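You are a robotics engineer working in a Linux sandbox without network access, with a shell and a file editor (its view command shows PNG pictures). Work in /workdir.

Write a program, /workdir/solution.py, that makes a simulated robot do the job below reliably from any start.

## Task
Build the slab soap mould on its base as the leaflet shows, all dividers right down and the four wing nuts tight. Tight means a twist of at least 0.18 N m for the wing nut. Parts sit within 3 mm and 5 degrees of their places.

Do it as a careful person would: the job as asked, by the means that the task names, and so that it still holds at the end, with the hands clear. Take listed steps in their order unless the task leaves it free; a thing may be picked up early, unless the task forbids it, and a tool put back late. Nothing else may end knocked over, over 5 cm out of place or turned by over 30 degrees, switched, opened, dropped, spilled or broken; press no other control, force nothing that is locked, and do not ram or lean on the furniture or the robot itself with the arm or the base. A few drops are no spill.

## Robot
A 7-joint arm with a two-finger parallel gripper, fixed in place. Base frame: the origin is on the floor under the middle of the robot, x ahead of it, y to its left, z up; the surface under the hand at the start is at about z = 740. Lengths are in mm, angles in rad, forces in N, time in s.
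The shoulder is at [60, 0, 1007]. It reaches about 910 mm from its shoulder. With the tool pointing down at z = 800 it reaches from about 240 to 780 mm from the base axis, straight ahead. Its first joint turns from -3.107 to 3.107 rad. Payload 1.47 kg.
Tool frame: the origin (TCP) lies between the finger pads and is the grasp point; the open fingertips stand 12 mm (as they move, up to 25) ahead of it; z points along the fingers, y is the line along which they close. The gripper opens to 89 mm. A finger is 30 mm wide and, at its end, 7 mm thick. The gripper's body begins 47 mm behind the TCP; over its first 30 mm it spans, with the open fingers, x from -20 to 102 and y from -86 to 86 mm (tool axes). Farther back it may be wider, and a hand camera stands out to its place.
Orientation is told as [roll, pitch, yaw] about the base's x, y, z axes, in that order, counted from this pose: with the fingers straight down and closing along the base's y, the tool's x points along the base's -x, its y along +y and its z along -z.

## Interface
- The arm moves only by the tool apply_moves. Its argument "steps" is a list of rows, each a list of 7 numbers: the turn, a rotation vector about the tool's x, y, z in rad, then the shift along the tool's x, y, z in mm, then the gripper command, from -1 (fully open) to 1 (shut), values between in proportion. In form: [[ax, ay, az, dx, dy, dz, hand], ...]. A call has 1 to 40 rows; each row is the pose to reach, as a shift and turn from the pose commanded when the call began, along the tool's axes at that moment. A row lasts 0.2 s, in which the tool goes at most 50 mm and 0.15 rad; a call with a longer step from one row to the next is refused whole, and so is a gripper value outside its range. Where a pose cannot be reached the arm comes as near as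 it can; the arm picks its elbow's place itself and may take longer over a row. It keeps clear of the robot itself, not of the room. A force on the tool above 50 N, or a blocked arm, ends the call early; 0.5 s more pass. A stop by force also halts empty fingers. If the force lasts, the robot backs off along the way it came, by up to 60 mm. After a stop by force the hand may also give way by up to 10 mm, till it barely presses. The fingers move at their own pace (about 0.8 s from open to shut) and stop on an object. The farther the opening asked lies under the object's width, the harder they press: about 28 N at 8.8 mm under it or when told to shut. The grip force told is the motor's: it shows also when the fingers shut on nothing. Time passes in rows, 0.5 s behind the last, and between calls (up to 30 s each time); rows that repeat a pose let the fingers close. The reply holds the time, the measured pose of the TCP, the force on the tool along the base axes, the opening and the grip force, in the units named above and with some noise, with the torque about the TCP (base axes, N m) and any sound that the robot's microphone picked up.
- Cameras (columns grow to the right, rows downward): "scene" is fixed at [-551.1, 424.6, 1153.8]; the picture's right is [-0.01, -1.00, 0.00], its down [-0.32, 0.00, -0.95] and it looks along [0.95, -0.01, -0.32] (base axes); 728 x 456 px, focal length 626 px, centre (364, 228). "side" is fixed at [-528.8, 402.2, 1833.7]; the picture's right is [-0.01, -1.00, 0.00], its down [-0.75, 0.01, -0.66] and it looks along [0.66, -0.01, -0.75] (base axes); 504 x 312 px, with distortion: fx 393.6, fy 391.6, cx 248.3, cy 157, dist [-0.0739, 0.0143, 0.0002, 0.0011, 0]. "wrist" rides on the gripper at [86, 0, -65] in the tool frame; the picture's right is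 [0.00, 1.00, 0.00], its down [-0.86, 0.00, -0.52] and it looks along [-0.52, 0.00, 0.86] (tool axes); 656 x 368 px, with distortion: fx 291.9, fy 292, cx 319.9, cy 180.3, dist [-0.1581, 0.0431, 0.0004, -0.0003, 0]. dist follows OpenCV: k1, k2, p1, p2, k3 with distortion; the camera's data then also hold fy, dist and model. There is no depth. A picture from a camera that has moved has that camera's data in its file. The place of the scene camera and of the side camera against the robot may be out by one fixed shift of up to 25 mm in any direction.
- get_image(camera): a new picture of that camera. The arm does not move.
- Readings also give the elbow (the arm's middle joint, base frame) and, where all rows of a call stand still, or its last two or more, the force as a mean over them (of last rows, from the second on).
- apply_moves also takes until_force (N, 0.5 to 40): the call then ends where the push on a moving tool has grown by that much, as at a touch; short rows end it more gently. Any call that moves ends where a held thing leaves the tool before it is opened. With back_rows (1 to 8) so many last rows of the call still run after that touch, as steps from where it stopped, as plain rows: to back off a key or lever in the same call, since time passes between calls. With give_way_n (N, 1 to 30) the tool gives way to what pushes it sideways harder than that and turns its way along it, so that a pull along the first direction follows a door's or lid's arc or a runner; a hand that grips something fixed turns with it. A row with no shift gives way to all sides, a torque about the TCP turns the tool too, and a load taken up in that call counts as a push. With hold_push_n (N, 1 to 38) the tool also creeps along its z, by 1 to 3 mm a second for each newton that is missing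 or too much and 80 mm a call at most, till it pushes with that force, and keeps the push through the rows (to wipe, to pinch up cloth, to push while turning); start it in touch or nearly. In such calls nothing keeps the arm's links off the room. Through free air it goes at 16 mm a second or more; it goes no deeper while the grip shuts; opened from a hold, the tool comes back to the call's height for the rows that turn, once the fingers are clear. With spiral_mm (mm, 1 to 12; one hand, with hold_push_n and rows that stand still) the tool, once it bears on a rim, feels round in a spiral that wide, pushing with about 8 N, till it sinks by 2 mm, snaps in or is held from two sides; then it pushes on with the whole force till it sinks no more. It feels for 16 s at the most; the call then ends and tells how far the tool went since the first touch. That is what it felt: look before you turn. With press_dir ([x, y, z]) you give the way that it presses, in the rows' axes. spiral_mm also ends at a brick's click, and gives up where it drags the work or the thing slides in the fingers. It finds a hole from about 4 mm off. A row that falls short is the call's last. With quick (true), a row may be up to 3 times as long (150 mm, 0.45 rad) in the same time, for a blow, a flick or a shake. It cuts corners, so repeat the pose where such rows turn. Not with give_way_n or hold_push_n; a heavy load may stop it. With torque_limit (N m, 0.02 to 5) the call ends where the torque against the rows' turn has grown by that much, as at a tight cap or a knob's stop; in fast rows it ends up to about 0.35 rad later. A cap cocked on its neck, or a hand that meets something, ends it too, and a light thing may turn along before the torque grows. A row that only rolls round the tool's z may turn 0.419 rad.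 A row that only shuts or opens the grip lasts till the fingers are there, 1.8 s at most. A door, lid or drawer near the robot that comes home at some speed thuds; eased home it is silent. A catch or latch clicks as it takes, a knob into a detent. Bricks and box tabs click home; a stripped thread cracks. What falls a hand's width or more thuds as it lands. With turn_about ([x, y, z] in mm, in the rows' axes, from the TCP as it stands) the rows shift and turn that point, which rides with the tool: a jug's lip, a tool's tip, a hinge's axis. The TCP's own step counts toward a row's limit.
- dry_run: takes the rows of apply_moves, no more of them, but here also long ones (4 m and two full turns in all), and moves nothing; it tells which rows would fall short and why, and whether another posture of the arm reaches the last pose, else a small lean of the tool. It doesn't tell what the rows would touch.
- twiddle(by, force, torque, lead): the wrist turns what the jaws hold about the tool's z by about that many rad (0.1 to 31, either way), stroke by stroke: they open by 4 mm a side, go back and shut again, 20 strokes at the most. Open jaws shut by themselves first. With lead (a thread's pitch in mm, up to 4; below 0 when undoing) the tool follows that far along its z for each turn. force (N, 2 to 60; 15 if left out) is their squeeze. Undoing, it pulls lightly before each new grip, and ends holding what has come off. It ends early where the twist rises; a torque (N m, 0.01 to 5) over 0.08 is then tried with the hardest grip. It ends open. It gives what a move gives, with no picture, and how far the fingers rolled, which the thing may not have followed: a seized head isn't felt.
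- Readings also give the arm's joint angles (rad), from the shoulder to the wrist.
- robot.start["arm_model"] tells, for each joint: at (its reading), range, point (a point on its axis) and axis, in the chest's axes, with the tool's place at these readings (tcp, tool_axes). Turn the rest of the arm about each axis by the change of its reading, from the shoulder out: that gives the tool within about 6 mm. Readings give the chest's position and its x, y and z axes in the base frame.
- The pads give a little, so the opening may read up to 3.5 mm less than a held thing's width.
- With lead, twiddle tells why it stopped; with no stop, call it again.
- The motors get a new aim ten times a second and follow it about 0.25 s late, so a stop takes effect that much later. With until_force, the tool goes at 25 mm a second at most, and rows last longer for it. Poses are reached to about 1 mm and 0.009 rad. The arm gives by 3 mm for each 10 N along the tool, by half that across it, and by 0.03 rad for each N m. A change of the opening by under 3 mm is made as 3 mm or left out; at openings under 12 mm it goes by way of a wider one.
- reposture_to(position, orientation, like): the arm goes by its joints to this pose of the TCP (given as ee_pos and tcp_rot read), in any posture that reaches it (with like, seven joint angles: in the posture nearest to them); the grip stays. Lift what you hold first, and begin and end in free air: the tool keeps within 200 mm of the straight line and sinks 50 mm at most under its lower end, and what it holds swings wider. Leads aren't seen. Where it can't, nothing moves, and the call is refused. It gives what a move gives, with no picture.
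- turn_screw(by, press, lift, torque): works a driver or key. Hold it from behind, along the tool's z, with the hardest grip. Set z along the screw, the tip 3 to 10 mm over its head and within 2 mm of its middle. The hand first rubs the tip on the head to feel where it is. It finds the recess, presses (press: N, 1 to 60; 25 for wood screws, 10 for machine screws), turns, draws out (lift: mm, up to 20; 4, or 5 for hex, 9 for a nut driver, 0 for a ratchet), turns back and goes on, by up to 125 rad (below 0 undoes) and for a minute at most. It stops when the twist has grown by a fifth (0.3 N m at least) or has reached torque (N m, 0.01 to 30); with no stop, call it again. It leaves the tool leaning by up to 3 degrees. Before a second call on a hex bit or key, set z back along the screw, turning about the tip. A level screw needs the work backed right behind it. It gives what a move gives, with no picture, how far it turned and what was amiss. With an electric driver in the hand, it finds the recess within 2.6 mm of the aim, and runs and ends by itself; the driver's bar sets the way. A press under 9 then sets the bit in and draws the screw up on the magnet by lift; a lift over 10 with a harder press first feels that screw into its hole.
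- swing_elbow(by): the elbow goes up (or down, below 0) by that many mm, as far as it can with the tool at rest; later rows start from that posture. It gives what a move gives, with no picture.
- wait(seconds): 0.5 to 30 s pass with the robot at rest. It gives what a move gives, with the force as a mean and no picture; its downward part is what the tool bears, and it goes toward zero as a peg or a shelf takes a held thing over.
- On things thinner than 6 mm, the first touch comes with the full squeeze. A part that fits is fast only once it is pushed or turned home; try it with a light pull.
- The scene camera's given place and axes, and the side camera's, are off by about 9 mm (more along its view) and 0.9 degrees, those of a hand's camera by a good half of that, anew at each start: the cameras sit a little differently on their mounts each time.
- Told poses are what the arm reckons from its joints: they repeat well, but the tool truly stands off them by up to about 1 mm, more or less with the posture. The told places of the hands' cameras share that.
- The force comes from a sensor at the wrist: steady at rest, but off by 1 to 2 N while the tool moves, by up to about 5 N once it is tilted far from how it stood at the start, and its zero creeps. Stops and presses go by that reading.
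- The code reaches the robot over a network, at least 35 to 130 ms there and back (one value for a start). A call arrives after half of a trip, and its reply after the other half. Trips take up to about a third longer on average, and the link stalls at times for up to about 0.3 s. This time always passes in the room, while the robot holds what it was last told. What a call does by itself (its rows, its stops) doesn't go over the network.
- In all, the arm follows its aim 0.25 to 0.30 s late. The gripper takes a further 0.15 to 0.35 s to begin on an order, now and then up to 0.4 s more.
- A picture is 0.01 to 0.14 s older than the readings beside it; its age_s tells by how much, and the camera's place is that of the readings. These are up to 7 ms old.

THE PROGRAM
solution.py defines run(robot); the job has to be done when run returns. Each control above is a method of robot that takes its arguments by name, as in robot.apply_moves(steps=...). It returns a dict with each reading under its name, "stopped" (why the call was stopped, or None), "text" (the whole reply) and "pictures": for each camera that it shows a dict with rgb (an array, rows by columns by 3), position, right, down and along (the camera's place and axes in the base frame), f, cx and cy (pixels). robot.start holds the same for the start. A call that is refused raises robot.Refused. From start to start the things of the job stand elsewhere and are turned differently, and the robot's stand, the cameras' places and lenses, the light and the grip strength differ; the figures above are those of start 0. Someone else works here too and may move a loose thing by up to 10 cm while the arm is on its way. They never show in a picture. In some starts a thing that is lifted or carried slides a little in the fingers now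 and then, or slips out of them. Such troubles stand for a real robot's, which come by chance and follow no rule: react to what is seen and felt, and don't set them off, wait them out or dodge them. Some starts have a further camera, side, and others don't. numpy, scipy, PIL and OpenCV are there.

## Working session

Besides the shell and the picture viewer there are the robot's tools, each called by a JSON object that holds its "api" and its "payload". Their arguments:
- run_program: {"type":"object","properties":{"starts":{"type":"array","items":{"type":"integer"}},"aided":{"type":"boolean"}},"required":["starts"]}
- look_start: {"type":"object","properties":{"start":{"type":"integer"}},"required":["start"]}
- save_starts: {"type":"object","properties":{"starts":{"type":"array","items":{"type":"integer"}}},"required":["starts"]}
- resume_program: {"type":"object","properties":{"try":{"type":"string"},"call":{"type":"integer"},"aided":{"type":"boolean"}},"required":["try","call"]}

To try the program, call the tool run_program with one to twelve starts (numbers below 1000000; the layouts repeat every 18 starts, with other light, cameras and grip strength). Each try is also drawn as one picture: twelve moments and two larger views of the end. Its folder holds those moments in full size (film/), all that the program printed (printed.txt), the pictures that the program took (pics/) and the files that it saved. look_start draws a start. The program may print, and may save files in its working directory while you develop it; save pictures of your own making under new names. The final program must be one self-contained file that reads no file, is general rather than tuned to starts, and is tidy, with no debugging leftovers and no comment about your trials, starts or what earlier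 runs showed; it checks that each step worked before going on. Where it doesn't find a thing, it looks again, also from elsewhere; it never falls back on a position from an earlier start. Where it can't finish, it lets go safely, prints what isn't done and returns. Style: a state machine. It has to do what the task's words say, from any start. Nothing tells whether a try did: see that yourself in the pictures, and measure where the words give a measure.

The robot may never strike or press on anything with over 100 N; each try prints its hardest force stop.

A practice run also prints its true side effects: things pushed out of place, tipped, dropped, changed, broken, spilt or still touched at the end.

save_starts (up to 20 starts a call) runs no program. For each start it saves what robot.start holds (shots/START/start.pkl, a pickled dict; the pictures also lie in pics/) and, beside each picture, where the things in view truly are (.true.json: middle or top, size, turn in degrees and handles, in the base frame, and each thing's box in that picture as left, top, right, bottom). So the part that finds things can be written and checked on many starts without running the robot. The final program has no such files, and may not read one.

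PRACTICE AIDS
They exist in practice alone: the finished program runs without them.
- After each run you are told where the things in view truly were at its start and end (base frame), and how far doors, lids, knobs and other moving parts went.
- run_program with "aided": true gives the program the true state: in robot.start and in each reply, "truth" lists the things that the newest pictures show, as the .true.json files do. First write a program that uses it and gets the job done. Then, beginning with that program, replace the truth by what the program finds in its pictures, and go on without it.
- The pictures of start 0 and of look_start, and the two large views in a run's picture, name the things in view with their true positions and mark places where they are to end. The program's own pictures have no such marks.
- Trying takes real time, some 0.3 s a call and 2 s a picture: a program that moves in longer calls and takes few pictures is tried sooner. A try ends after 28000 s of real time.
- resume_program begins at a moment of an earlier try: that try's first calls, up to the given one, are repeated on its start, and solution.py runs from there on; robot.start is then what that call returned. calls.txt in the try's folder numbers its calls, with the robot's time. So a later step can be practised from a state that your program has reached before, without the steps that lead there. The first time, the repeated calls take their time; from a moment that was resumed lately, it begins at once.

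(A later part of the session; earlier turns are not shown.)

{"api": "run_program", "payload": {"starts": [42,43,44,45,46,47,48,49,50,51,52,53], "aided": true}}

```text
start 42: the program ran to its end; ended at 1583 s after 900 calls; force stops 0; side effects: none; picture: runs/048_start42/film.png
truly, at the start (base frame, mm): mould base middle [456.0, 496.0, 791.0], turned -42.0 degrees; side board middle [270.0, 604.0, 765.0], turned -136.0 degrees; end board middle [188.0, 678.0, 765.0], turned -134.0 degrees; clamp bar middle [269.0, 404.0, 747.0], turned 51.0 degrees; side board middle [225.0, 624.0, 765.0], turned -133.0 degrees; end board middle [89.0, 644.0, 765.0], turned -142.0 degrees; clamp bar middle [454.0, 223.0, 747.0], turned 38.0 degrees; long divider middle [725.0, 226.0, 779.0], turned 56.0 degrees; long divider middle [752.0, 208.0, 779.0], turned 56.0 degrees; cross divider middle [619.0, 298.0, 779.0], turned 56.0 degrees; cross divider middle [646.0, 280.0, 779.0], turned 56.0 degrees; cross divider middle [672.0, 262.0, 779.0], turned 56.0 degrees; cross divider middle [699.0, 244.0, 779.0], turned 56.0 degrees; wing nut middle [522.0, 84.0, 748.0], turned -144.0 degrees; wing nut middle [624.0, 63.0, 750.0], turned 35.0 degrees; wing nut middle [589.0, 170.0, 750.0], turned 54.0 degrees
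truly, at the end (base frame, mm): mould base middle [413.0, 446.0, 791.0], turned -41.0 degrees; side board middle [354.0, 378.0, 787.0], turned -41.0 degrees; end board middle [327.0, 522.0, 787.0], turned -131.0 degrees; clamp bar middle [312.0, 535.0, 819.0], turned 139.0 degrees; side board middle [472.0, 514.0, 787.0], turned 139.0 degrees; end board middle [500.0, 371.0, 787.0], turned 49.0 degrees; clamp bar middle [513.0, 358.0, 819.0], turned 139.0 degrees; long divider middle [431.0, 467.0, 795.0], turned 139.0 degrees; long divider middle [396.0, 427.0, 795.0], turned 139.0 degrees; cross divider middle [364.0, 490.0, 795.0], turned -131.0 degrees; cross divider middle [397.0, 461.0, 795.0], turned -131.0 degrees; cross divider middle [430.0, 432.0, 795.0], turned -131.0 degrees; cross divider middle [463.0, 404.0, 795.0], turned -131.0 degrees; wing nut middle [253.0, 467.0, 837.0], turned 126.0 degrees; wing nut middle [371.0, 602.0, 837.0], turned -59.0 degrees; wing nut middle [455.0, 290.0, 837.0], turned -84.0 degrees

start 43: the program ran to its end; ended at 1864 s after 1030 calls; force stops 0; side effects: none; picture: runs/048_start43/film.png
truly, at the start (base frame, mm): mould base middle [361.0, 523.0, 791.0], turned -35.0 degrees; side board middle [177.0, 636.0, 765.0], turned -135.0 degrees; end board middle [60.0, 684.0, 765.0], turned -138.0 degrees; clamp bar middle [188.0, 436.0, 747.0], turned 37.0 degrees; side board middle [83.0, 634.0, 765.0], turned -133.0 degrees; end board middle [27.0, 722.0, 765.0], turned -127.0 degrees; clamp bar middle [353.0, 264.0, 747.0], turned 37.0 degrees; long divider middle [625.0, 263.0, 779.0], turned 47.0 degrees; long divider middle [648.0, 241.0, 779.0], turned 47.0 degrees; cross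 divider middle [531.0, 351.0, 779.0], turned 47.0 degrees; cross divider middle [555.0, 329.0, 779.0], turned 47.0 degrees; cross divider middle [578.0, 307.0, 779.0], turned 47.0 degrees; cross divider middle [601.0, 285.0, 779.0], turned 47.0 degrees; wing nut middle [426.0, 128.0, 750.0], turned 0.0 degrees; wing nut middle [471.0, 69.0, 748.0], turned -38.0 degrees; wing nut middle [498.0, 188.0, 750.0], turned 66.0 degrees
truly, at the end (base frame, mm): mould base middle [335.0, 485.0, 791.0], turned -35.0 degrees; side board middle [283.0, 411.0, 787.0], turned -35.0 degrees; end board middle [242.0, 551.0, 787.0], turned -125.0 degrees; clamp bar middle [445.0, 407.0, 819.0], turned 145.0 degrees; side board middle [387.0, 559.0, 787.0], turned 145.0 degrees; end board middle [429.0, 421.0, 787.0], turned 55.0 degrees; clamp bar middle [225.0, 561.0, 819.0], turned 145.0 degrees; long divider middle [351.0, 508.0, 795.0], turned 145.0 degrees; long divider middle [320.0, 464.0, 795.0], turned 145.0 degrees; cross divider middle [281.0, 524.0, 795.0], turned -125.0 degrees; cross divider middle [318.0, 499.0, 795.0], turned -125.0 degrees; cross divider middle [390.0, 448.0, 795.0], turned -125.0 degrees; cross divider middle [354.0, 474.0, 795.0], turned -125.0 degrees; wing nut middle [174.0, 487.0, 837.0], turned -46.0 degrees; wing nut middle [496.0, 482.0, 837.0], turned -73.0 degrees; wing nut middle [394.0, 334.0, 837.0], turned -73.0 degrees

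start 44: the program ran to its end; ended at 1442 s after 813 calls; force stops 0; side effects: none; picture: runs/048_start44/film.png
truly, at the start (base frame, mm): mould base middle [363.0, 505.0, 791.0], turned -47.0 degrees; side board middle [186.0, 616.0, 765.0], turned 42.0 degrees; end board middle [135.0, 745.0, 765.0], turned -136.0 degrees; clamp bar middle [213.0, 429.0, 747.0], turned 42.0 degrees; side board middle [173.0, 689.0, 765.0], turned -130.0 degrees; end board middle [149.0, 821.0, 765.0], turned -126.0 degrees; clamp bar middle [374.0, 242.0, 747.0], turned 45.0 degrees; long divider middle [614.0, 298.0, 779.0], turned 45.0 degrees; long divider middle [636.0, 276.0, 779.0], turned 45.0 degrees; cross divider middle [523.0, 389.0, 779.0], turned 45.0 degrees; cross divider middle [546.0, 366.0, 779.0], turned 45.0 degrees; cross divider middle [569.0, 344.0, 779.0], turned 45.0 degrees; cross divider middle [591.0, 321.0, 779.0], turned 45.0 degrees; wing nut middle [448.0, 279.0, 748.0], turned 84.0 degrees; wing nut middle [587.0, 181.0, 750.0], turned 42.0 degrees; wing nut middle [517.0, 175.0, 750.0], turned 26.0 degrees
truly, at the end (base frame, mm): mould base middle [326.0, 470.0, 791.0], turned -48.0 degrees; side board middle [393.0, 531.0, 787.0], turned 132.0 degrees; end board middle [403.0, 385.0, 787.0], turned 42.0 degrees; clamp bar middle [236.0, 569.0, 819.0], turned 132.0 degrees; side board middle [260.0, 410.0, 787.0], turned -48.0 degrees; end board middle [250.0, 555.0, 787.0], turned -138.0 degrees; clamp bar middle [416.0, 371.0, 819.0], turned 132.0 degrees; long divider middle [307.0, 452.0, 795.0], turned 132.0 degrees; long divider middle [347.0, 489.0, 795.0], turned 132.0 degrees; cross divider middle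 [282.0, 520.0, 795.0], turned -138.0 degrees; cross divider middle [371.0, 422.0, 795.0], turned -138.0 degrees; cross divider middle [341.0, 455.0, 795.0], turned -137.0 degrees; cross divider middle [312.0, 487.0, 795.0], turned -138.0 degrees; wing nut middle [483.0, 432.0, 837.0], turned -76.0 degrees; wing nut middle [169.0, 509.0, 837.0], turned -47.0 degrees; wing nut middle [350.0, 311.0, 837.0], turned -75.0 degrees

start 45: the program ran to its end; ended at 1428 s after 804 calls; force stops 0; side effects: none; picture: runs/048_start45/film.png
truly, at the start (base frame, mm): mould base middle [395.0, 406.0, 791.0], turned -42.0 degrees; side board middle [242.0, 528.0, 765.0], turned -137.0 degrees; end board middle [155.0, 604.0, 765.0], turned -140.0 degrees; clamp bar middle [221.0, 313.0, 747.0], turned -135.0 degrees; side board middle [225.0, 598.0, 765.0], turned -133.0 degrees; end board middle [125.0, 685.0, 765.0], turned -135.0 degrees; clamp bar middle [360.0, 104.0, 747.0], turned 45.0 degrees; long divider middle [659.0, 175.0, 779.0], turned 23.0 degrees; long divider middle [671.0, 145.0, 779.0], turned 23.0 degrees; cross divider middle [608.0, 292.0, 779.0], turned 23.0 degrees; cross divider middle [620.0, 263.0, 779.0], turned 23.0 degrees; cross divider middle [633.0, 234.0, 779.0], turned 23.0 degrees; cross divider middle [646.0, 204.0, 779.0], turned 23.0 degrees; wing nut middle [469.0, 1.0, 750.0], turned 18.0 degrees; wing nut middle [511.0, -47.0, 750.0], turned 6.0 degrees; wing nut middle [424.0, 147.0, 748.0], turned -94.0 degrees
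truly, at the end (base frame, mm): mould base middle [394.0, 405.0, 791.0], turned -42.0 degrees; side board middle [335.0, 338.0, 787.0], turned -42.0 degrees; end board middle [310.0, 481.0, 787.0], turned -132.0 degrees; clamp bar middle [295.0, 494.0, 819.0], turned -42.0 degrees; side board middle [455.0, 473.0, 787.0], turned 138.0 degrees; end board middle [481.0, 330.0, 787.0], turned 49.0 degrees; clamp bar middle [495.0, 317.0, 819.0], turned 138.0 degrees; long divider middle [413.0, 426.0, 795.0], turned -42.0 degrees; long divider middle [378.0, 386.0, 795.0], turned -42.0 degrees; cross divider middle [347.0, 449.0, 795.0], turned 48.0 degrees; cross divider middle [445.0, 362.0, 795.0], turned 49.0 degrees; cross divider middle [412.0, 392.0, 795.0], turned 48.0 degrees; cross divider middle [379.0, 421.0, 795.0], turned 48.0 degrees; wing nut middle [234.0, 427.0, 837.0], turned -52.0 degrees; wing nut middle [354.0, 562.0, 837.0], turned -57.0 degrees; wing nut middle [554.0, 384.0, 837.0], turned 99.0 degrees

start 46: the program ran to its end; ended at 1466 s after 799 calls; force stops 0; side effects: none; picture: runs/048_start46/film.png
truly, at the start (base frame, mm): mould base middle [570.0, 157.0, 791.0], turned -86.0 degrees; side board middle [488.0, 378.0, 765.0], turned 178.0 degrees; end board middle [433.0, 489.0, 765.0], turned 179.0 degrees; clamp bar middle [376.0, 206.0, 747.0], turned 11.0 degrees; side board middle [521.0, 443.0, 765.0], turned -180.0 degrees; end board middle [607.0, 541.0, 765.0], turned -180.0 degrees; clamp bar middle [352.0, -35.0, 747.0], turned -3.0 degrees; long divider middle [586.0, -181.0, 779.0], turned 12.0 degrees; long divider middle [593.0, -212.0, 779.0], turned 12.0 degrees; cross divider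 middle [561.0, -55.0, 779.0], turned 12.0 degrees; cross divider middle [567.0, -87.0, 779.0], turned 12.0 degrees; cross divider middle [573.0, -118.0, 779.0], turned 12.0 degrees; cross divider middle [580.0, -149.0, 779.0], turned 12.0 degrees; wing nut middle [338.0, -189.0, 750.0], turned -35.0 degrees; wing nut middle [333.0, -258.0, 748.0], turned 156.0 degrees; wing nut middle [439.0, -109.0, 750.0], turned -6.0 degrees
truly, at the end (base frame, mm): mould base middle [569.0, 157.0, 791.0], turned -86.0 degrees; side board middle [480.0, 150.0, 787.0], turned -86.0 degrees; end board middle [562.0, 271.0, 787.0], turned -176.0 degrees; clamp bar middle [580.0, 23.0, 819.0], turned 94.0 degrees; side board middle [660.0, 164.0, 787.0], turned 94.0 degrees; end board middle [579.0, 43.0, 787.0], turned 4.0 degrees; clamp bar middle [560.0, 291.0, 819.0], turned 94.0 degrees; long divider middle [597.0, 159.0, 795.0], turned 94.0 degrees; long divider middle [543.0, 155.0, 795.0], turned 94.0 degrees; cross divider middle [569.0, 179.0, 795.0], turned -176.0 degrees; cross divider middle [576.0, 91.0, 795.0], turned -176.0 degrees; cross divider middle [572.0, 135.0, 795.0], turned -176.0 degrees; cross divider middle [566.0, 223.0, 795.0], turned -176.0 degrees; wing nut middle [669.0, 30.0, 837.0], turned 61.0 degrees; wing nut middle [649.0, 297.0, 837.0], turned 86.0 degrees; wing nut middle [489.0, 17.0, 837.0], turned 61.0 degrees

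start 47: the program ran to its end; ended at 1851 s after 1082 calls; force stops 0; side effects: slab nut on the floor; caddy lid is still touched; picture: runs/048_start47/film.png
truly, at the start (base frame, mm): mould base middle [390.0, 487.0, 791.0], turned -43.0 degrees; side board middle [229.0, 623.0, 765.0], turned -137.0 degrees; end board middle [174.0, 715.0, 765.0], turned -128.0 degrees; clamp bar middle [247.0, 406.0, 747.0], turned 44.0 degrees; side board middle [129.0, 599.0, 765.0], turned -134.0 degrees; end board middle [123.0, 756.0, 765.0], turned -133.0 degrees; clamp bar middle [379.0, 191.0, 747.0], turned 51.0 degrees; long divider middle [645.0, 249.0, 779.0], turned 45.0 degrees; long divider middle [668.0, 226.0, 779.0], turned 45.0 degrees; cross divider middle [555.0, 339.0, 779.0], turned 45.0 degrees; cross divider middle [577.0, 317.0, 779.0], turned 45.0 degrees; cross divider middle [600.0, 294.0, 779.0], turned 45.0 degrees; cross divider middle [623.0, 271.0, 779.0], turned 45.0 degrees; wing nut middle [489.0, 200.0, 750.0], turned 43.0 degrees; wing nut middle [531.0, 73.0, 748.0], turned 19.0 degrees; wing nut middle [469.0, 257.0, 750.0], turned 31.0 degrees
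truly, at the end (base frame, mm): mould base middle [368.0, 464.0, 791.0], turned -42.0 degrees; side board middle [308.0, 397.0, 787.0], turned -42.0 degrees; end board middle [453.0, 386.0, 787.0], turned 48.0 degrees; clamp bar middle [269.0, 553.0, 819.0], turned 138.0 degrees; side board middle [429.0, 531.0, 787.0], turned 138.0 degrees; end board middle [284.0, 540.0, 787.0], turned -132.0 degrees; clamp bar middle [468.0, 374.0, 819.0], turned 138.0 degrees; long divider middle [387.0, 484.0, 795.0], turned 138.0 degrees; long divider middle [350.0, 444.0, 795.0], turned 138.0 degrees; cross divider middle [320.0, 509.0, 795.0], turned 48.0 degrees; cross divider middle [385.0, 450.0, 795.0], turned -132.0 degrees; cross divider middle [418.0, 420.0, 795.0], turned -132.0 degrees; cross divider middle [352.0, 479.0, 795.0], turned 48.0 degrees; wing nut middle [407.0, 307.0, 837.0], turned -79.0 degrees; wing nut middle [528.0, 440.0, 837.0], turned -78.0 degrees; wing nut middle [209.0, 487.0, 837.0], turned -50.0 degrees

start 48: the program ran to its end; ended at 1616 s after 877 calls; force stops 0; side effects: none; picture: runs/048_start48/film.png
truly, at the start (base frame, mm): mould base middle [453.0, 471.0, 791.0], turned -41.0 degrees; side board middle [259.0, 584.0, 765.0], turned -138.0 degrees; end board middle [250.0, 717.0, 765.0], turned -130.0 degrees; clamp bar middle [291.0, 385.0, 747.0], turned 54.0 degrees; side board middle [225.0, 617.0, 765.0], turned -135.0 degrees; end board middle [81.0, 645.0, 765.0], turned -140.0 degrees; clamp bar middle [447.0, 205.0, 747.0], turned 57.0 degrees; long divider middle [692.0, 232.0, 779.0], turned 32.0 degrees; long divider middle [709.0, 205.0, 779.0], turned 32.0 degrees; cross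 divider middle [625.0, 341.0, 779.0], turned 32.0 degrees; cross divider middle [641.0, 314.0, 779.0], turned 32.0 degrees; cross divider middle [658.0, 287.0, 779.0], turned 32.0 degrees; cross divider middle [675.0, 259.0, 779.0], turned 32.0 degrees; wing nut middle [555.0, 67.0, 750.0], turned 27.0 degrees; wing nut middle [586.0, 23.0, 748.0], turned -82.0 degrees; wing nut middle [552.0, 119.0, 750.0], turned 47.0 degrees
truly, at the end (base frame, mm): mould base middle [423.0, 437.0, 791.0], turned -41.0 degrees; side board middle [364.0, 370.0, 787.0], turned -41.0 degrees; end board middle [338.0, 514.0, 787.0], turned -131.0 degrees; clamp bar middle [323.0, 526.0, 819.0], turned 139.0 degrees; side board middle [483.0, 505.0, 787.0], turned 139.0 degrees; end board middle [509.0, 363.0, 787.0], turned 49.0 degrees; clamp bar middle [524.0, 349.0, 819.0], turned 139.0 degrees; long divider middle [442.0, 459.0, 795.0], turned -41.0 degrees; long divider middle [406.0, 418.0, 795.0], turned -41.0 degrees; cross divider middle [375.0, 482.0, 795.0], turned 48.0 degrees; cross divider middle [407.0, 453.0, 795.0], turned 49.0 degrees; cross divider middle [473.0, 395.0, 795.0], turned 49.0 degrees; cross divider middle [440.0, 424.0, 795.0], turned 49.0 degrees; wing nut middle [263.0, 458.0, 837.0], turned -55.0 degrees; wing nut middle [583.0, 416.0, 837.0], turned 99.0 degrees; wing nut middle [464.0, 281.0, 837.0], turned -83.0 degrees

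start 49: the program ran to its end; ended at 1595 s after 879 calls; force stops 0; side effects: none; picture: runs/048_start49/film.png
truly, at the start (base frame, mm): mould base middle [396.0, 560.0, 791.0], turned -48.0 degrees; side board middle [195.0, 642.0, 765.0], turned -134.0 degrees; end board middle [89.0, 705.0, 765.0], turned -136.0 degrees; clamp bar middle [213.0, 466.0, 747.0], turned 47.0 degrees; side board middle [180.0, 733.0, 765.0], turned -134.0 degrees; end board middle [104.0, 818.0, 765.0], turned -131.0 degrees; clamp bar middle [379.0, 267.0, 747.0], turned 49.0 degrees; long divider middle [692.0, 326.0, 779.0], turned 36.0 degrees; long divider middle [711.0, 300.0, 779.0], turned 36.0 degrees; cross divider middle [617.0, 430.0, 779.0], turned 36.0 degrees; cross divider middle [636.0, 404.0, 779.0], turned 36.0 degrees; cross divider middle [655.0, 378.0, 779.0], turned 36.0 degrees; cross divider middle [673.0, 352.0, 779.0], turned 36.0 degrees; wing nut middle [483.0, 290.0, 750.0], turned 6.0 degrees; wing nut middle [580.0, 178.0, 748.0], turned 178.0 degrees; wing nut middle [512.0, 187.0, 750.0], turned 38.0 degrees
truly, at the end (base frame, mm): mould base middle [302.0, 474.0, 791.0], turned -49.0 degrees; side board middle [233.0, 415.0, 787.0], turned -49.0 degrees; end board middle [377.0, 388.0, 787.0], turned 41.0 degrees; clamp bar middle [215.0, 575.0, 819.0], turned 131.0 degrees; side board middle [370.0, 533.0, 787.0], turned 131.0 degrees; end board middle [228.0, 561.0, 787.0], turned -139.0 degrees; clamp bar middle [389.0, 373.0, 819.0], turned 131.0 degrees; long divider middle [324.0, 493.0, 795.0], turned -49.0 degrees; long divider middle [283.0, 457.0, 795.0], turned -49.0 degrees; cross divider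 middle [260.0, 525.0, 795.0], turned 40.0 degrees; cross divider middle [317.0, 458.0, 795.0], turned 41.0 degrees; cross divider middle [289.0, 491.0, 795.0], turned 41.0 degrees; cross divider middle [346.0, 425.0, 795.0], turned 41.0 degrees; wing nut middle [146.0, 516.0, 837.0], turned -44.0 degrees; wing nut middle [282.0, 634.0, 837.0], turned 128.0 degrees; wing nut middle [321.0, 314.0, 837.0], turned -71.0 degrees

start 50: the program ran to its end; ended at 1538 s after 890 calls; force stops 0; side effects: none; picture: runs/048_start50/film.png
truly, at the start (base frame, mm): mould base middle [390.0, 493.0, 791.0], turned -40.0 degrees; side board middle [194.0, 576.0, 765.0], turned -135.0 degrees; end board middle [119.0, 662.0, 765.0], turned -135.0 degrees; clamp bar middle [219.0, 387.0, 747.0], turned 58.0 degrees; side board middle [240.0, 723.0, 765.0], turned 44.0 degrees; end board middle [169.0, 766.0, 765.0], turned -138.0 degrees; clamp bar middle [382.0, 226.0, 747.0], turned 49.0 degrees; long divider middle [629.0, 231.0, 779.0], turned 46.0 degrees; long divider middle [652.0, 209.0, 779.0], turned 46.0 degrees; cross divider middle [536.0, 320.0, 779.0], turned 46.0 degrees; cross divider middle [559.0, 298.0, 779.0], turned 46.0 degrees; cross divider middle [582.0, 275.0, 779.0], turned 46.0 degrees; cross divider middle [606.0, 253.0, 779.0], turned 46.0 degrees; wing nut middle [459.0, 94.0, 748.0], turned 89.0 degrees; wing nut middle [488.0, 26.0, 748.0], turned 72.0 degrees; wing nut middle [532.0, 72.0, 748.0], turned -10.0 degrees
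truly, at the end (base frame, mm): mould base middle [367.0, 465.0, 791.0], turned -40.0 degrees; side board middle [308.0, 397.0, 787.0], turned -40.0 degrees; end board middle [280.0, 540.0, 787.0], turned -130.0 degrees; clamp bar middle [469.0, 379.0, 819.0], turned 139.0 degrees; side board middle [425.0, 534.0, 787.0], turned 140.0 degrees; end board middle [453.0, 391.0, 787.0], turned 50.0 degrees; clamp bar middle [265.0, 553.0, 819.0], turned 140.0 degrees; long divider middle [384.0, 487.0, 795.0], turned 139.0 degrees; long divider middle [350.0, 445.0, 795.0], turned 139.0 degrees; cross divider middle [317.0, 509.0, 795.0], turned -130.0 degrees; cross divider middle [350.0, 481.0, 795.0], turned -130.0 degrees; cross divider middle [384.0, 452.0, 795.0], turned -130.0 degrees; cross divider middle [418.0, 423.0, 795.0], turned -130.0 degrees; wing nut middle [207.0, 484.0, 837.0], turned -48.0 degrees; wing nut middle [411.0, 310.0, 837.0], turned 102.0 degrees; wing nut middle [527.0, 447.0, 837.0], turned -76.0 degrees

start 51: the program ran to its end; ended at 1384 s after 771 calls; force stops 0; side effects: none; picture: runs/048_start51/film.png
truly, at the start (base frame, mm): mould base middle [405.0, 418.0, 791.0], turned -45.0 degrees; side board middle [215.0, 586.0, 765.0], turned -138.0 degrees; end board middle [98.0, 562.0, 765.0], turned -133.0 degrees; clamp bar middle [232.0, 351.0, 747.0], turned 34.0 degrees; side board middle [105.0, 330.0, 765.0], turned -48.0 degrees; end board middle [54.0, 615.0, 765.0], turned -140.0 degrees; clamp bar middle [384.0, 175.0, 747.0], turned 65.0 degrees; long divider middle [656.0, 188.0, 779.0], turned 59.0 degrees; long divider middle [684.0, 172.0, 779.0], turned 59.0 degrees; cross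 divider middle [546.0, 254.0, 779.0], turned 59.0 degrees; cross divider middle [574.0, 237.0, 779.0], turned 59.0 degrees; cross divider middle [601.0, 221.0, 779.0], turned 59.0 degrees; cross divider middle [629.0, 205.0, 779.0], turned 59.0 degrees; wing nut middle [451.0, 17.0, 750.0], turned 25.0 degrees; wing nut middle [506.0, -34.0, 750.0], turned 31.0 degrees; wing nut middle [509.0, 48.0, 750.0], turned 63.0 degrees
truly, at the end (base frame, mm): mould base middle [404.0, 418.0, 791.0], turned -45.0 degrees; side board middle [468.0, 482.0, 787.0], turned 135.0 degrees; end board middle [325.0, 500.0, 787.0], turned -135.0 degrees; clamp bar middle [310.0, 514.0, 819.0], turned 135.0 degrees; side board middle [340.0, 355.0, 787.0], turned -45.0 degrees; end board middle [485.0, 339.0, 787.0], turned 45.0 degrees; clamp bar middle [499.0, 323.0, 819.0], turned 134.0 degrees; long divider middle [424.0, 438.0, 795.0], turned 135.0 degrees; long divider middle [386.0, 400.0, 795.0], turned 135.0 degrees; cross divider middle [358.0, 466.0, 795.0], turned -135.0 degrees; cross divider middle [389.0, 435.0, 795.0], turned -135.0 degrees; cross divider middle [451.0, 373.0, 795.0], turned -135.0 degrees; cross divider middle [420.0, 404.0, 795.0], turned -135.0 degrees; wing nut middle [246.0, 450.0, 837.0], turned -52.0 degrees; wing nut middle [563.0, 387.0, 837.0], turned -82.0 degrees; wing nut middle [435.0, 260.0, 837.0], turned -84.0 degrees

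start 52: the program ran to its end; ended at 2300 s after 1359 calls; force stops 0; side effects: none; picture: runs/048_start52/film.png
truly, at the start (base frame, mm): mould base middle [391.0, 547.0, 791.0], turned -42.0 degrees; side board middle [175.0, 617.0, 765.0], turned -131.0 degrees; end board middle [70.0, 687.0, 765.0], turned -133.0 degrees; clamp bar middle [224.0, 447.0, 747.0], turned 52.0 degrees; side board middle [167.0, 691.0, 765.0], turned -133.0 degrees; end board middle [62.0, 768.0, 765.0], turned -134.0 degrees; clamp bar middle [363.0, 245.0, 747.0], turned 45.0 degrees; long divider middle [651.0, 320.0, 779.0], turned 49.0 degrees; long divider middle [675.0, 299.0, 779.0], turned 49.0 degrees; cross divider middle [554.0, 403.0, 779.0], turned 49.0 degrees; cross divider middle [578.0, 382.0, 779.0], turned 49.0 degrees; cross divider middle [603.0, 362.0, 779.0], turned 49.0 degrees; cross divider middle [627.0, 341.0, 779.0], turned 49.0 degrees; wing nut middle [458.0, 241.0, 748.0], turned -156.0 degrees; wing nut middle [529.0, 133.0, 750.0], turned 41.0 degrees; wing nut middle [412.0, 294.0, 750.0], turned 87.0 degrees
truly, at the end (base frame, mm): mould base middle [326.0, 475.0, 791.0], turned -42.0 degrees; side board middle [387.0, 542.0, 787.0], turned 138.0 degrees; end board middle [242.0, 551.0, 787.0], turned -132.0 degrees; clamp bar middle [227.0, 565.0, 819.0], turned 138.0 degrees; side board middle [266.0, 408.0, 787.0], turned -42.0 degrees; end board middle [411.0, 397.0, 787.0], turned 48.0 degrees; clamp bar middle [425.0, 384.0, 819.0], turned 138.0 degrees; long divider middle [345.0, 494.0, 795.0], turned 138.0 degrees; long divider middle [309.0, 455.0, 795.0], turned 138.0 degrees; cross divider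 middle [343.0, 460.0, 795.0], turned -132.0 degrees; cross divider middle [311.0, 490.0, 795.0], turned -132.0 degrees; cross divider middle [278.0, 519.0, 795.0], turned -132.0 degrees; cross divider middle [376.0, 430.0, 795.0], turned -132.0 degrees; wing nut middle [167.0, 498.0, 837.0], turned -48.0 degrees; wing nut middle [365.0, 318.0, 837.0], turned -76.0 degrees; wing nut middle [486.0, 451.0, 837.0], turned -73.0 degrees

start 53: the program ran to its end; ended at 1518 s after 847 calls; force stops 0; side effects: none; picture: runs/048_start53/film.png
truly, at the start (base frame, mm): mould base middle [373.0, 476.0, 791.0], turned 132.0 degrees; side board middle [207.0, 590.0, 765.0], turned -138.0 degrees; end board middle [119.0, 662.0, 765.0], turned -131.0 degrees; clamp bar middle [204.0, 379.0, 747.0], turned 58.0 degrees; side board middle [211.0, 686.0, 765.0], turned -132.0 degrees; end board middle [76.0, 691.0, 765.0], turned -131.0 degrees; clamp bar middle [370.0, 183.0, 747.0], turned 54.0 degrees; long divider middle [655.0, 263.0, 779.0], turned 36.0 degrees; long divider middle [674.0, 238.0, 779.0], turned 36.0 degrees; cross divider middle [579.0, 366.0, 779.0], turned 36.0 degrees; cross divider middle [598.0, 341.0, 779.0], turned 36.0 degrees; cross divider middle [617.0, 315.0, 779.0], turned 36.0 degrees; cross divider middle [636.0, 289.0, 779.0], turned 36.0 degrees; wing nut middle [564.0, 124.0, 750.0], turned 25.0 degrees; wing nut middle [507.0, 77.0, 750.0], turned 44.0 degrees; wing nut middle [480.0, 188.0, 750.0], turned 20.0 degrees
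truly, at the end (base frame, mm): mould base middle [355.0, 458.0, 791.0], turned 132.0 degrees; side board middle [289.0, 397.0, 787.0], turned -48.0 degrees; end board middle [433.0, 374.0, 787.0], turned 42.0 degrees; clamp bar middle [266.0, 557.0, 819.0], turned 132.0 degrees; side board middle [422.0, 519.0, 787.0], turned 132.0 degrees; end board middle [279.0, 543.0, 787.0], turned -138.0 degrees; clamp bar middle [445.0, 359.0, 819.0], turned 132.0 degrees; long divider middle [336.0, 440.0, 795.0], turned -48.0 degrees; long divider middle [376.0, 477.0, 795.0], turned -48.0 degrees; cross divider middle [312.0, 508.0, 795.0], turned 42.0 degrees; cross divider middle [371.0, 443.0, 795.0], turned 42.0 degrees; cross divider middle [401.0, 410.0, 795.0], turned 42.0 degrees; cross divider middle [341.0, 474.0, 795.0], turned 42.0 degrees; wing nut middle [512.0, 419.0, 837.0], turned -79.0 degrees; wing nut middle [198.0, 497.0, 837.0], turned -49.0 degrees; wing nut middle [378.0, 298.0, 837.0], turned -78.0 degrees
```

```bash
cd /workdir; sed -i "s/elif 'SLID' in l and not/elif 'SLID' in l and 'nut' not in l and not/" sm.py; python3 sm.py 048 8 | cut -c1-200
```

```text
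048_start42 898 finish wing nut t=1581 real=1243 {'survey': 1, 'slide': 3, 'set_down': 3, 'align': 16, 'tighten': 4} trials [0, 0, 1, 0, 4, 1, 0, 0, 0, 0, 0, 0]
     [383 approach clamp bar] Setback in approach: the clamp bar is not where it was
     [898 finish wing nut] The mould is built.
048_start43 1028 finish wing nut t=1862 real=1465 {'survey': 2, 'slide': 1, 'set_down': 5, 'align': 16, 'tighten': 4} trials [2, 2, 0, 0, 0, 0, 0, 0, 0, 0, 4, 2]
     [276 grasp cross divider] Setback in grasp: the cross divider has left the fingers
     [380 align cross divider]  [-0.7  1.  -4.2] tilt 0 0.2 SLID
     [878 carry wing nut] Setback in carry: the arm was stopped on its way (the held thing left the tool; the commanded pose is now the 
     [1028 finish wing nut] The mould is built.
048_start44 811 finish wing nut t=1440 real=1199 {'survey': 0, 'slide': 2, 'set_down': 2, 'align': 16, 'tighten': 4} trials [2, 0, 2, 0, 0, 0, 0, 0, 0, 0, 0, 1]
     [412 align clamp bar]  [-3.5  0.6 -0.9] tilt 0 0.4 SLID
     [811 finish wing nut] The mould is built.
048_start45 802 finish wing nut t=1426 real=1189 {'survey': 0, 'slide': 0, 'set_down': 2, 'align': 16, 'tighten': 4} trials [4, 0, 0, 0, 0, 0, 0, 1, 0, 0, 1, 0]
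     [802 finish wing nut] The mould is built.
048_start46 797 finish wing nut t=1464 real=1215 {'survey': 1, 'slide': 0, 'set_down': 1, 'align': 16, 'tighten': 4} trials [0, 0, 0, 0, 1, 0, 0, 0, 0, 0, 0, 1]
     [372 grasp clamp bar] Setback in grasp: the fingers met something by the clamp bar
     [797 finish wing nut] The mould is built.
048_start47 1081 recover wing nut t=1851 real=1410 {'survey': 6, 'slide': 2, 'set_down': 3, 'align': 15, 'tighten': 3} trials [0, 0, 0, 0, 0, 0, 0, 0, 0, 0, 3, 0]
     [67 align side board]  [-0.6 -0.1 -4.2] tilt 0 0.1 SLID
     [165 align long divider]  [-0.1 -0.  -5.1] tilt 0 0.4 SLID
     [290 align cross divider]  [ 0.5  0.1 -2.6] tilt 0 0.3 SLID
     [323 align cross divider]  [ 0.5 -0.2 -4.3] tilt 0 0.2 SLID
     [397 approach clamp bar] Setback in approach: the clamp bar is not where it was
     [804 carry wing nut] Setback in carry: the arm was stopped on its way (the held thing left the tool; the commanded pose is now the 
     [859 sight_nut wing nut] Setback in sight_nut: the wing nut is not where it was
     [916 sight_nut wing nut] Setback in sight_nut: the wing nut is not where it was
048_start48 875 finish wing nut t=1614 real=1313 {'survey': 1, 'slide': 1, 'set_down': 3, 'align': 17, 'tighten': 4} trials [2, 0, 0, 0, 0, 0, 0, 0, 0, 0, 2, 0]
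     [151 align end board] Setback in align: the end board has slid too far in the fingers
     [151 align end board]  [  0.1  -0.5 -23.7] tilt 1 0.2 SLID
     [240 align long divider]  [  0.1   0.7 -11.4] tilt 0 0.3 SLID
     [875 finish wing nut] The mould is built.
048_start49 877 finish wing nut t=1593 real=1303 {'survey': 0, 'slide': 2, 'set_down': 3, 'align': 16, 'tighten': 4} trials [6, 0, 0, 0, 3, 0, 0, 0, 0, 0, 0, 6]
     [877 finish wing nut] The mould is built.
048_start50 888 finish wing nut t=1536 real=1285 {'survey': 0, 'slide': 1, 'set_down': 6, 'align': 16, 'tighten': 4} trials [0, 0, 0, 0, 0, 0, 1, 0, 0, 0, 2, 0]
     [888 finish wing nut] The mould is built.
048_start51 769 finish wing nut t=1382 real=1164 {'survey': 0, 'slide': 0, 'set_down': 2, 'align': 16, 'tighten': 4} trials [0, 0, 0, 0, 0, 0, 0, 0, 0, 0, 4, 0]
     [164 align long divider]  [-0.1 -0.4 -5.1] tilt 0 0.0 SLID
     [348 align clamp bar]  [-0.4 -0.4 -4.6] tilt 0 0.2 SLID
     [769 finish wing nut] The mould is built.
048_start52 1358 recover wing nut t=2281 real=1736 {'survey': 9, 'slide': 3, 'set_down': 4, 'align': 16, 'tighten': 3} trials [2, 2, 2, 0, 0, 4, 0, 0, 0, 0, 0, 1]
     [112 align side board]  [ 0.7 -0.2 -5.1] tilt 3 0.4 SLID
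     [211 align long divider] Setback in align: the long divider has slid too far in the fingers
     [211 align long divider]  [  0.5   0.8 -35.3] tilt 0 0.1 SLID
     [343 approach cross divider] Setback in approach: the cross divider is not where it was
     [544 grasp cross divider] Setback in grasp: the fingers met something by the cross divider
     [630 align cross divider]  [-0.6 -0.1 -5.6] tilt 0 0.2 SLID
     [926 carry wing nut] Setback in carry: the arm was stopped on its way (the held thing left the tool; the commanded pose is now the 
     [1107 choose wing nut] Setback in choose: no wing nut is to be seen
048_start53 845 finish wing nut t=1516 real=1271 {'survey': 1, 'slide': 1, 'set_down': 2, 'align': 16, 'tighten': 4} trials [0, 0, 0, 1, 0, 0, 0, 0, 0, 0, 0, 2]
     [352 approach clamp bar] Setback in approach: the clamp bar is not where it was
     [845 finish wing nut] The mould is built.
```

```bash
cd /workdir && ls && wc -l src/*.py && python3 sm.py 048 | tail -60
```

```text
__pycache__
build.py
dev.py
devtools.py
dv.py
e1.py
e2.py
e3.py
e4.py
e5.py
e_.py
ed.py
fall
fallen.py
fl.sh
lg.sh
lib.py
lib_old.py
m1.py
m2.py
m3.py
m4.py
m5.py
m6.py
meas.py
mont.py
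o.sh
o1.txt
o2.txt
ov.py
p.out
pics
pl.py
plan.py
q1.py
q10.py
q11.py
q12.py
q13.py
q14.py
q15.py
q16.py
q17.py
q18.py
q19.py
q2.py
q20.py
q21.py
q22.py
q23.py
q24.py
q25.py
q26.py
q3.py
q30.py
q31.py
q32.py
q33.py
q33b.py
q34.py
q35.py
q36.py
q37.py
q38.py
q39.py
q4.py
q40.py
q41.py
q42.py
q43.py
q44.py
q45.py
q46.py
q47.py
q48.py
q49.py
q5.py
q50.py
q51.py
q52.py
q53.py
q6.py
q7.py
q8.py
q9.py
reach.py
resume.txt
runs
sg.py
sheet.py
shots
showp.py
sm.py
solution.py
src
src_v1
src_v2
src_v3
src_v4
src_v5
src_v6
src_v7
src_v8
start0
t1.py
t2.py
t3.py
t4.py
t5.py
t6.py
t7.py
t8.py
t9.py
tr.py
try_.py
tv.py
v
x1.npy
x_a.py
x_b.py
x_c.py
x_d.py
x_e.py
x_f.py
x_g.py
x_r.py
x_survey.py
    28 src/00_head.py
   125 src/10_geometry.py
   103 src/20_kinematics.py
   138 src/30_parts.py
   249 src/40_camera.py
   247 src/50_finding.py
   108 src/55_nuts.py
   205 src/57_fallen.py
   194 src/60_arm.py
   155 src/70_scene.py
   383 src/75_grasps.py
   529 src/80_job.py
  2464 total
048_start42 898 finish wing nut t=1581 real=1243 {'survey': 1, 'slide': 3, 'set_down': 3, 'align': 16, 'tighten': 4} trials [0, 0, 1, 0, 4, 1, 0, 0, 0, 0, 0, 0]
     [383 approach clamp bar] Setback in approach: the clamp bar is not where it was
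     [898 finish wing nut] The mould is built.
048_start43 1028 finish wing nut t=1862 real=1465 {'survey': 2, 'slide': 1, 'set_down': 5, 'align': 16, 'tighten': 4} trials [2, 2, 0, 0, 0, 0, 0, 0, 0, 0, 4, 2]
     [276 grasp cross divider] Setback in grasp: the cross divider has left the fingers
     [380 align cross divider]  [-0.7  1.  -4.2] tilt 0 0.2 SLID
     [878 carry wing nut] Setback in carry: the arm was stopped on its way (the held thing left the tool; the commanded pose is now the 
     [1028 finish wing nut] The mould is built.
048_start44 811 finish wing nut t=1440 real=1199 {'survey': 0, 'slide': 2, 'set_down': 2, 'align': 16, 'tighten': 4} trials [2, 0, 2, 0, 0, 0, 0, 0, 0, 0, 0, 1]
     [412 align clamp bar]  [-3.5  0.6 -0.9] tilt 0 0.4 SLID
     [811 finish wing nut] The mould is built.
048_start45 802 finish wing nut t=1426 real=1189 {'survey': 0, 'slide': 0, 'set_down': 2, 'align': 16, 'tighten': 4} trials [4, 0, 0, 0, 0, 0, 0, 1, 0, 0, 1, 0]
     [802 finish wing nut] The mould is built.
048_start46 797 finish wing nut t=1464 real=1215 {'survey': 1, 'slide': 0, 'set_down': 1, 'align': 16, 'tighten': 4} trials [0, 0, 0, 0, 1, 0, 0, 0, 0, 0, 0, 1]
     [372 grasp clamp bar] Setback in grasp: the fingers met something by the clamp bar
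     [797 finish wing nut] The mould is built.
048_start47 1081 recover wing nut t=1851 real=1410 {'survey': 6, 'slide': 2, 'set_down': 3, 'align': 15, 'tighten': 3} trials [0, 0, 0, 0, 0, 0, 0, 0, 0, 0, 3, 0]
     [67 align side board]  [-0.6 -0.1 -4.2] tilt 0 0.1 SLID
     [165 align long divider]  [-0.1 -0.  -5.1] tilt 0 0.4 SLID
     [290 align cross divider]  [ 0.5  0.1 -2.6] tilt 0 0.3 SLID
     [323 align cross divider]  [ 0.5 -0.2 -4.3] tilt 0 0.2 SLID
     [397 approach clamp bar] Setback in approach: the clamp bar is not where it was
     [804 carry wing nut] Setback in carry: the arm was stopped on its way (the held thing left the tool; the commanded pose is now the 
     [859 sight_nut wing nut] Setback in sight_nut: the wing nut is not where it was
     [916 sight_nut wing nut] Setback in sight_nut: the wing nut is not where it was
     [970 choose wing nut] Setback in choose: no wing nut is to be seen
     [1017 choose wing nut] Setback in choose: no wing nut is to be seen
048_start48 875 finish wing nut t=1614 real=1313 {'survey': 1, 'slide': 1, 'set_down': 3, 'align': 17, 'tighten': 4} trials [2, 0, 0, 0, 0, 0, 0, 0, 0, 0, 2, 0]
     [151 align end board] Setback in align: the end board has slid too far in the fingers
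     [151 align end board]  [  0.1  -0.5 -23.7] tilt 1 0.2 SLID
     [240 align long divider]  [  0.1   0.7 -11.4] tilt 0 0.3 SLID
     [875 finish wing nut] The mould is built.
048_start49 877 finish wing nut t=1593 real=1303 {'survey': 0, 'slide': 2, 'set_down': 3, 'align': 16, 'tighten': 4} trials [6, 0, 0, 0, 3, 0, 0, 0, 0, 0, 0, 6]
     [877 finish wing nut] The mould is built.
048_start50 888 finish wing nut t=1536 real=1285 {'survey': 0, 'slide': 1, 'set_down': 6, 'align': 16, 'tighten': 4} trials [0, 0, 0, 0, 0, 0, 1, 0, 0, 0, 2, 0]
     [888 finish wing nut] The mould is built.
048_start51 769 finish wing nut t=1382 real=1164 {'survey': 0, 'slide': 0, 'set_down': 2, 'align': 16, 'tighten': 4} trials [0, 0, 0, 0, 0, 0, 0, 0, 0, 0, 4, 0]
     [164 align long divider]  [-0.1 -0.4 -5.1] tilt 0 0.0 SLID
     [348 align clamp bar]  [-0.4 -0.4 -4.6] tilt 0 0.2 SLID
     [769 finish wing nut] The mould is built.
048_start52 1358 recover wing nut t=2281 real=1736 {'survey': 9, 'slide': 3, 'set_down': 4, 'align': 16, 'tighten': 3} trials [2, 2, 2, 0, 0, 4, 0, 0, 0, 0, 0, 1]
     [112 align side board]  [ 0.7 -0.2 -5.1] tilt 3 0.4 SLID
     [211 align long divider] Setback in align: the long divider has slid too far in the fingers
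     [211 align long divider]  [  0.5   0.8 -35.3] tilt 0 0.1 SLID
     [343 approach cross divider] Setback in approach: the cross divider is not where it was
     [544 grasp cross divider] Setback in grasp: the fingers met something by the cross divider
     [630 align cross divider]  [-0.6 -0.1 -5.6] tilt 0 0.2 SLID
     [926 carry wing nut] Setback in carry: the arm was stopped on its way (the held thing left the tool; the commanded pose is now the 
     [1107 choose wing nut] Setback in choose: no wing nut is to be seen
     [1161 choose wing nut] Setback in choose: no wing nut is to be seen
     [1197 choose wing nut] Setback in choose: no wing nut is to be seen
048_start53 845 finish wing nut t=1516 real=1271 {'survey': 1, 'slide': 1, 'set_down': 2, 'align': 16, 'tighten': 4} trials [0, 0, 0, 1, 0, 0, 0, 0, 0, 0, 0, 2]
     [352 approach clamp bar] Setback in approach: the clamp bar is not where it was
     [845 finish wing nut] The mould is built.
```

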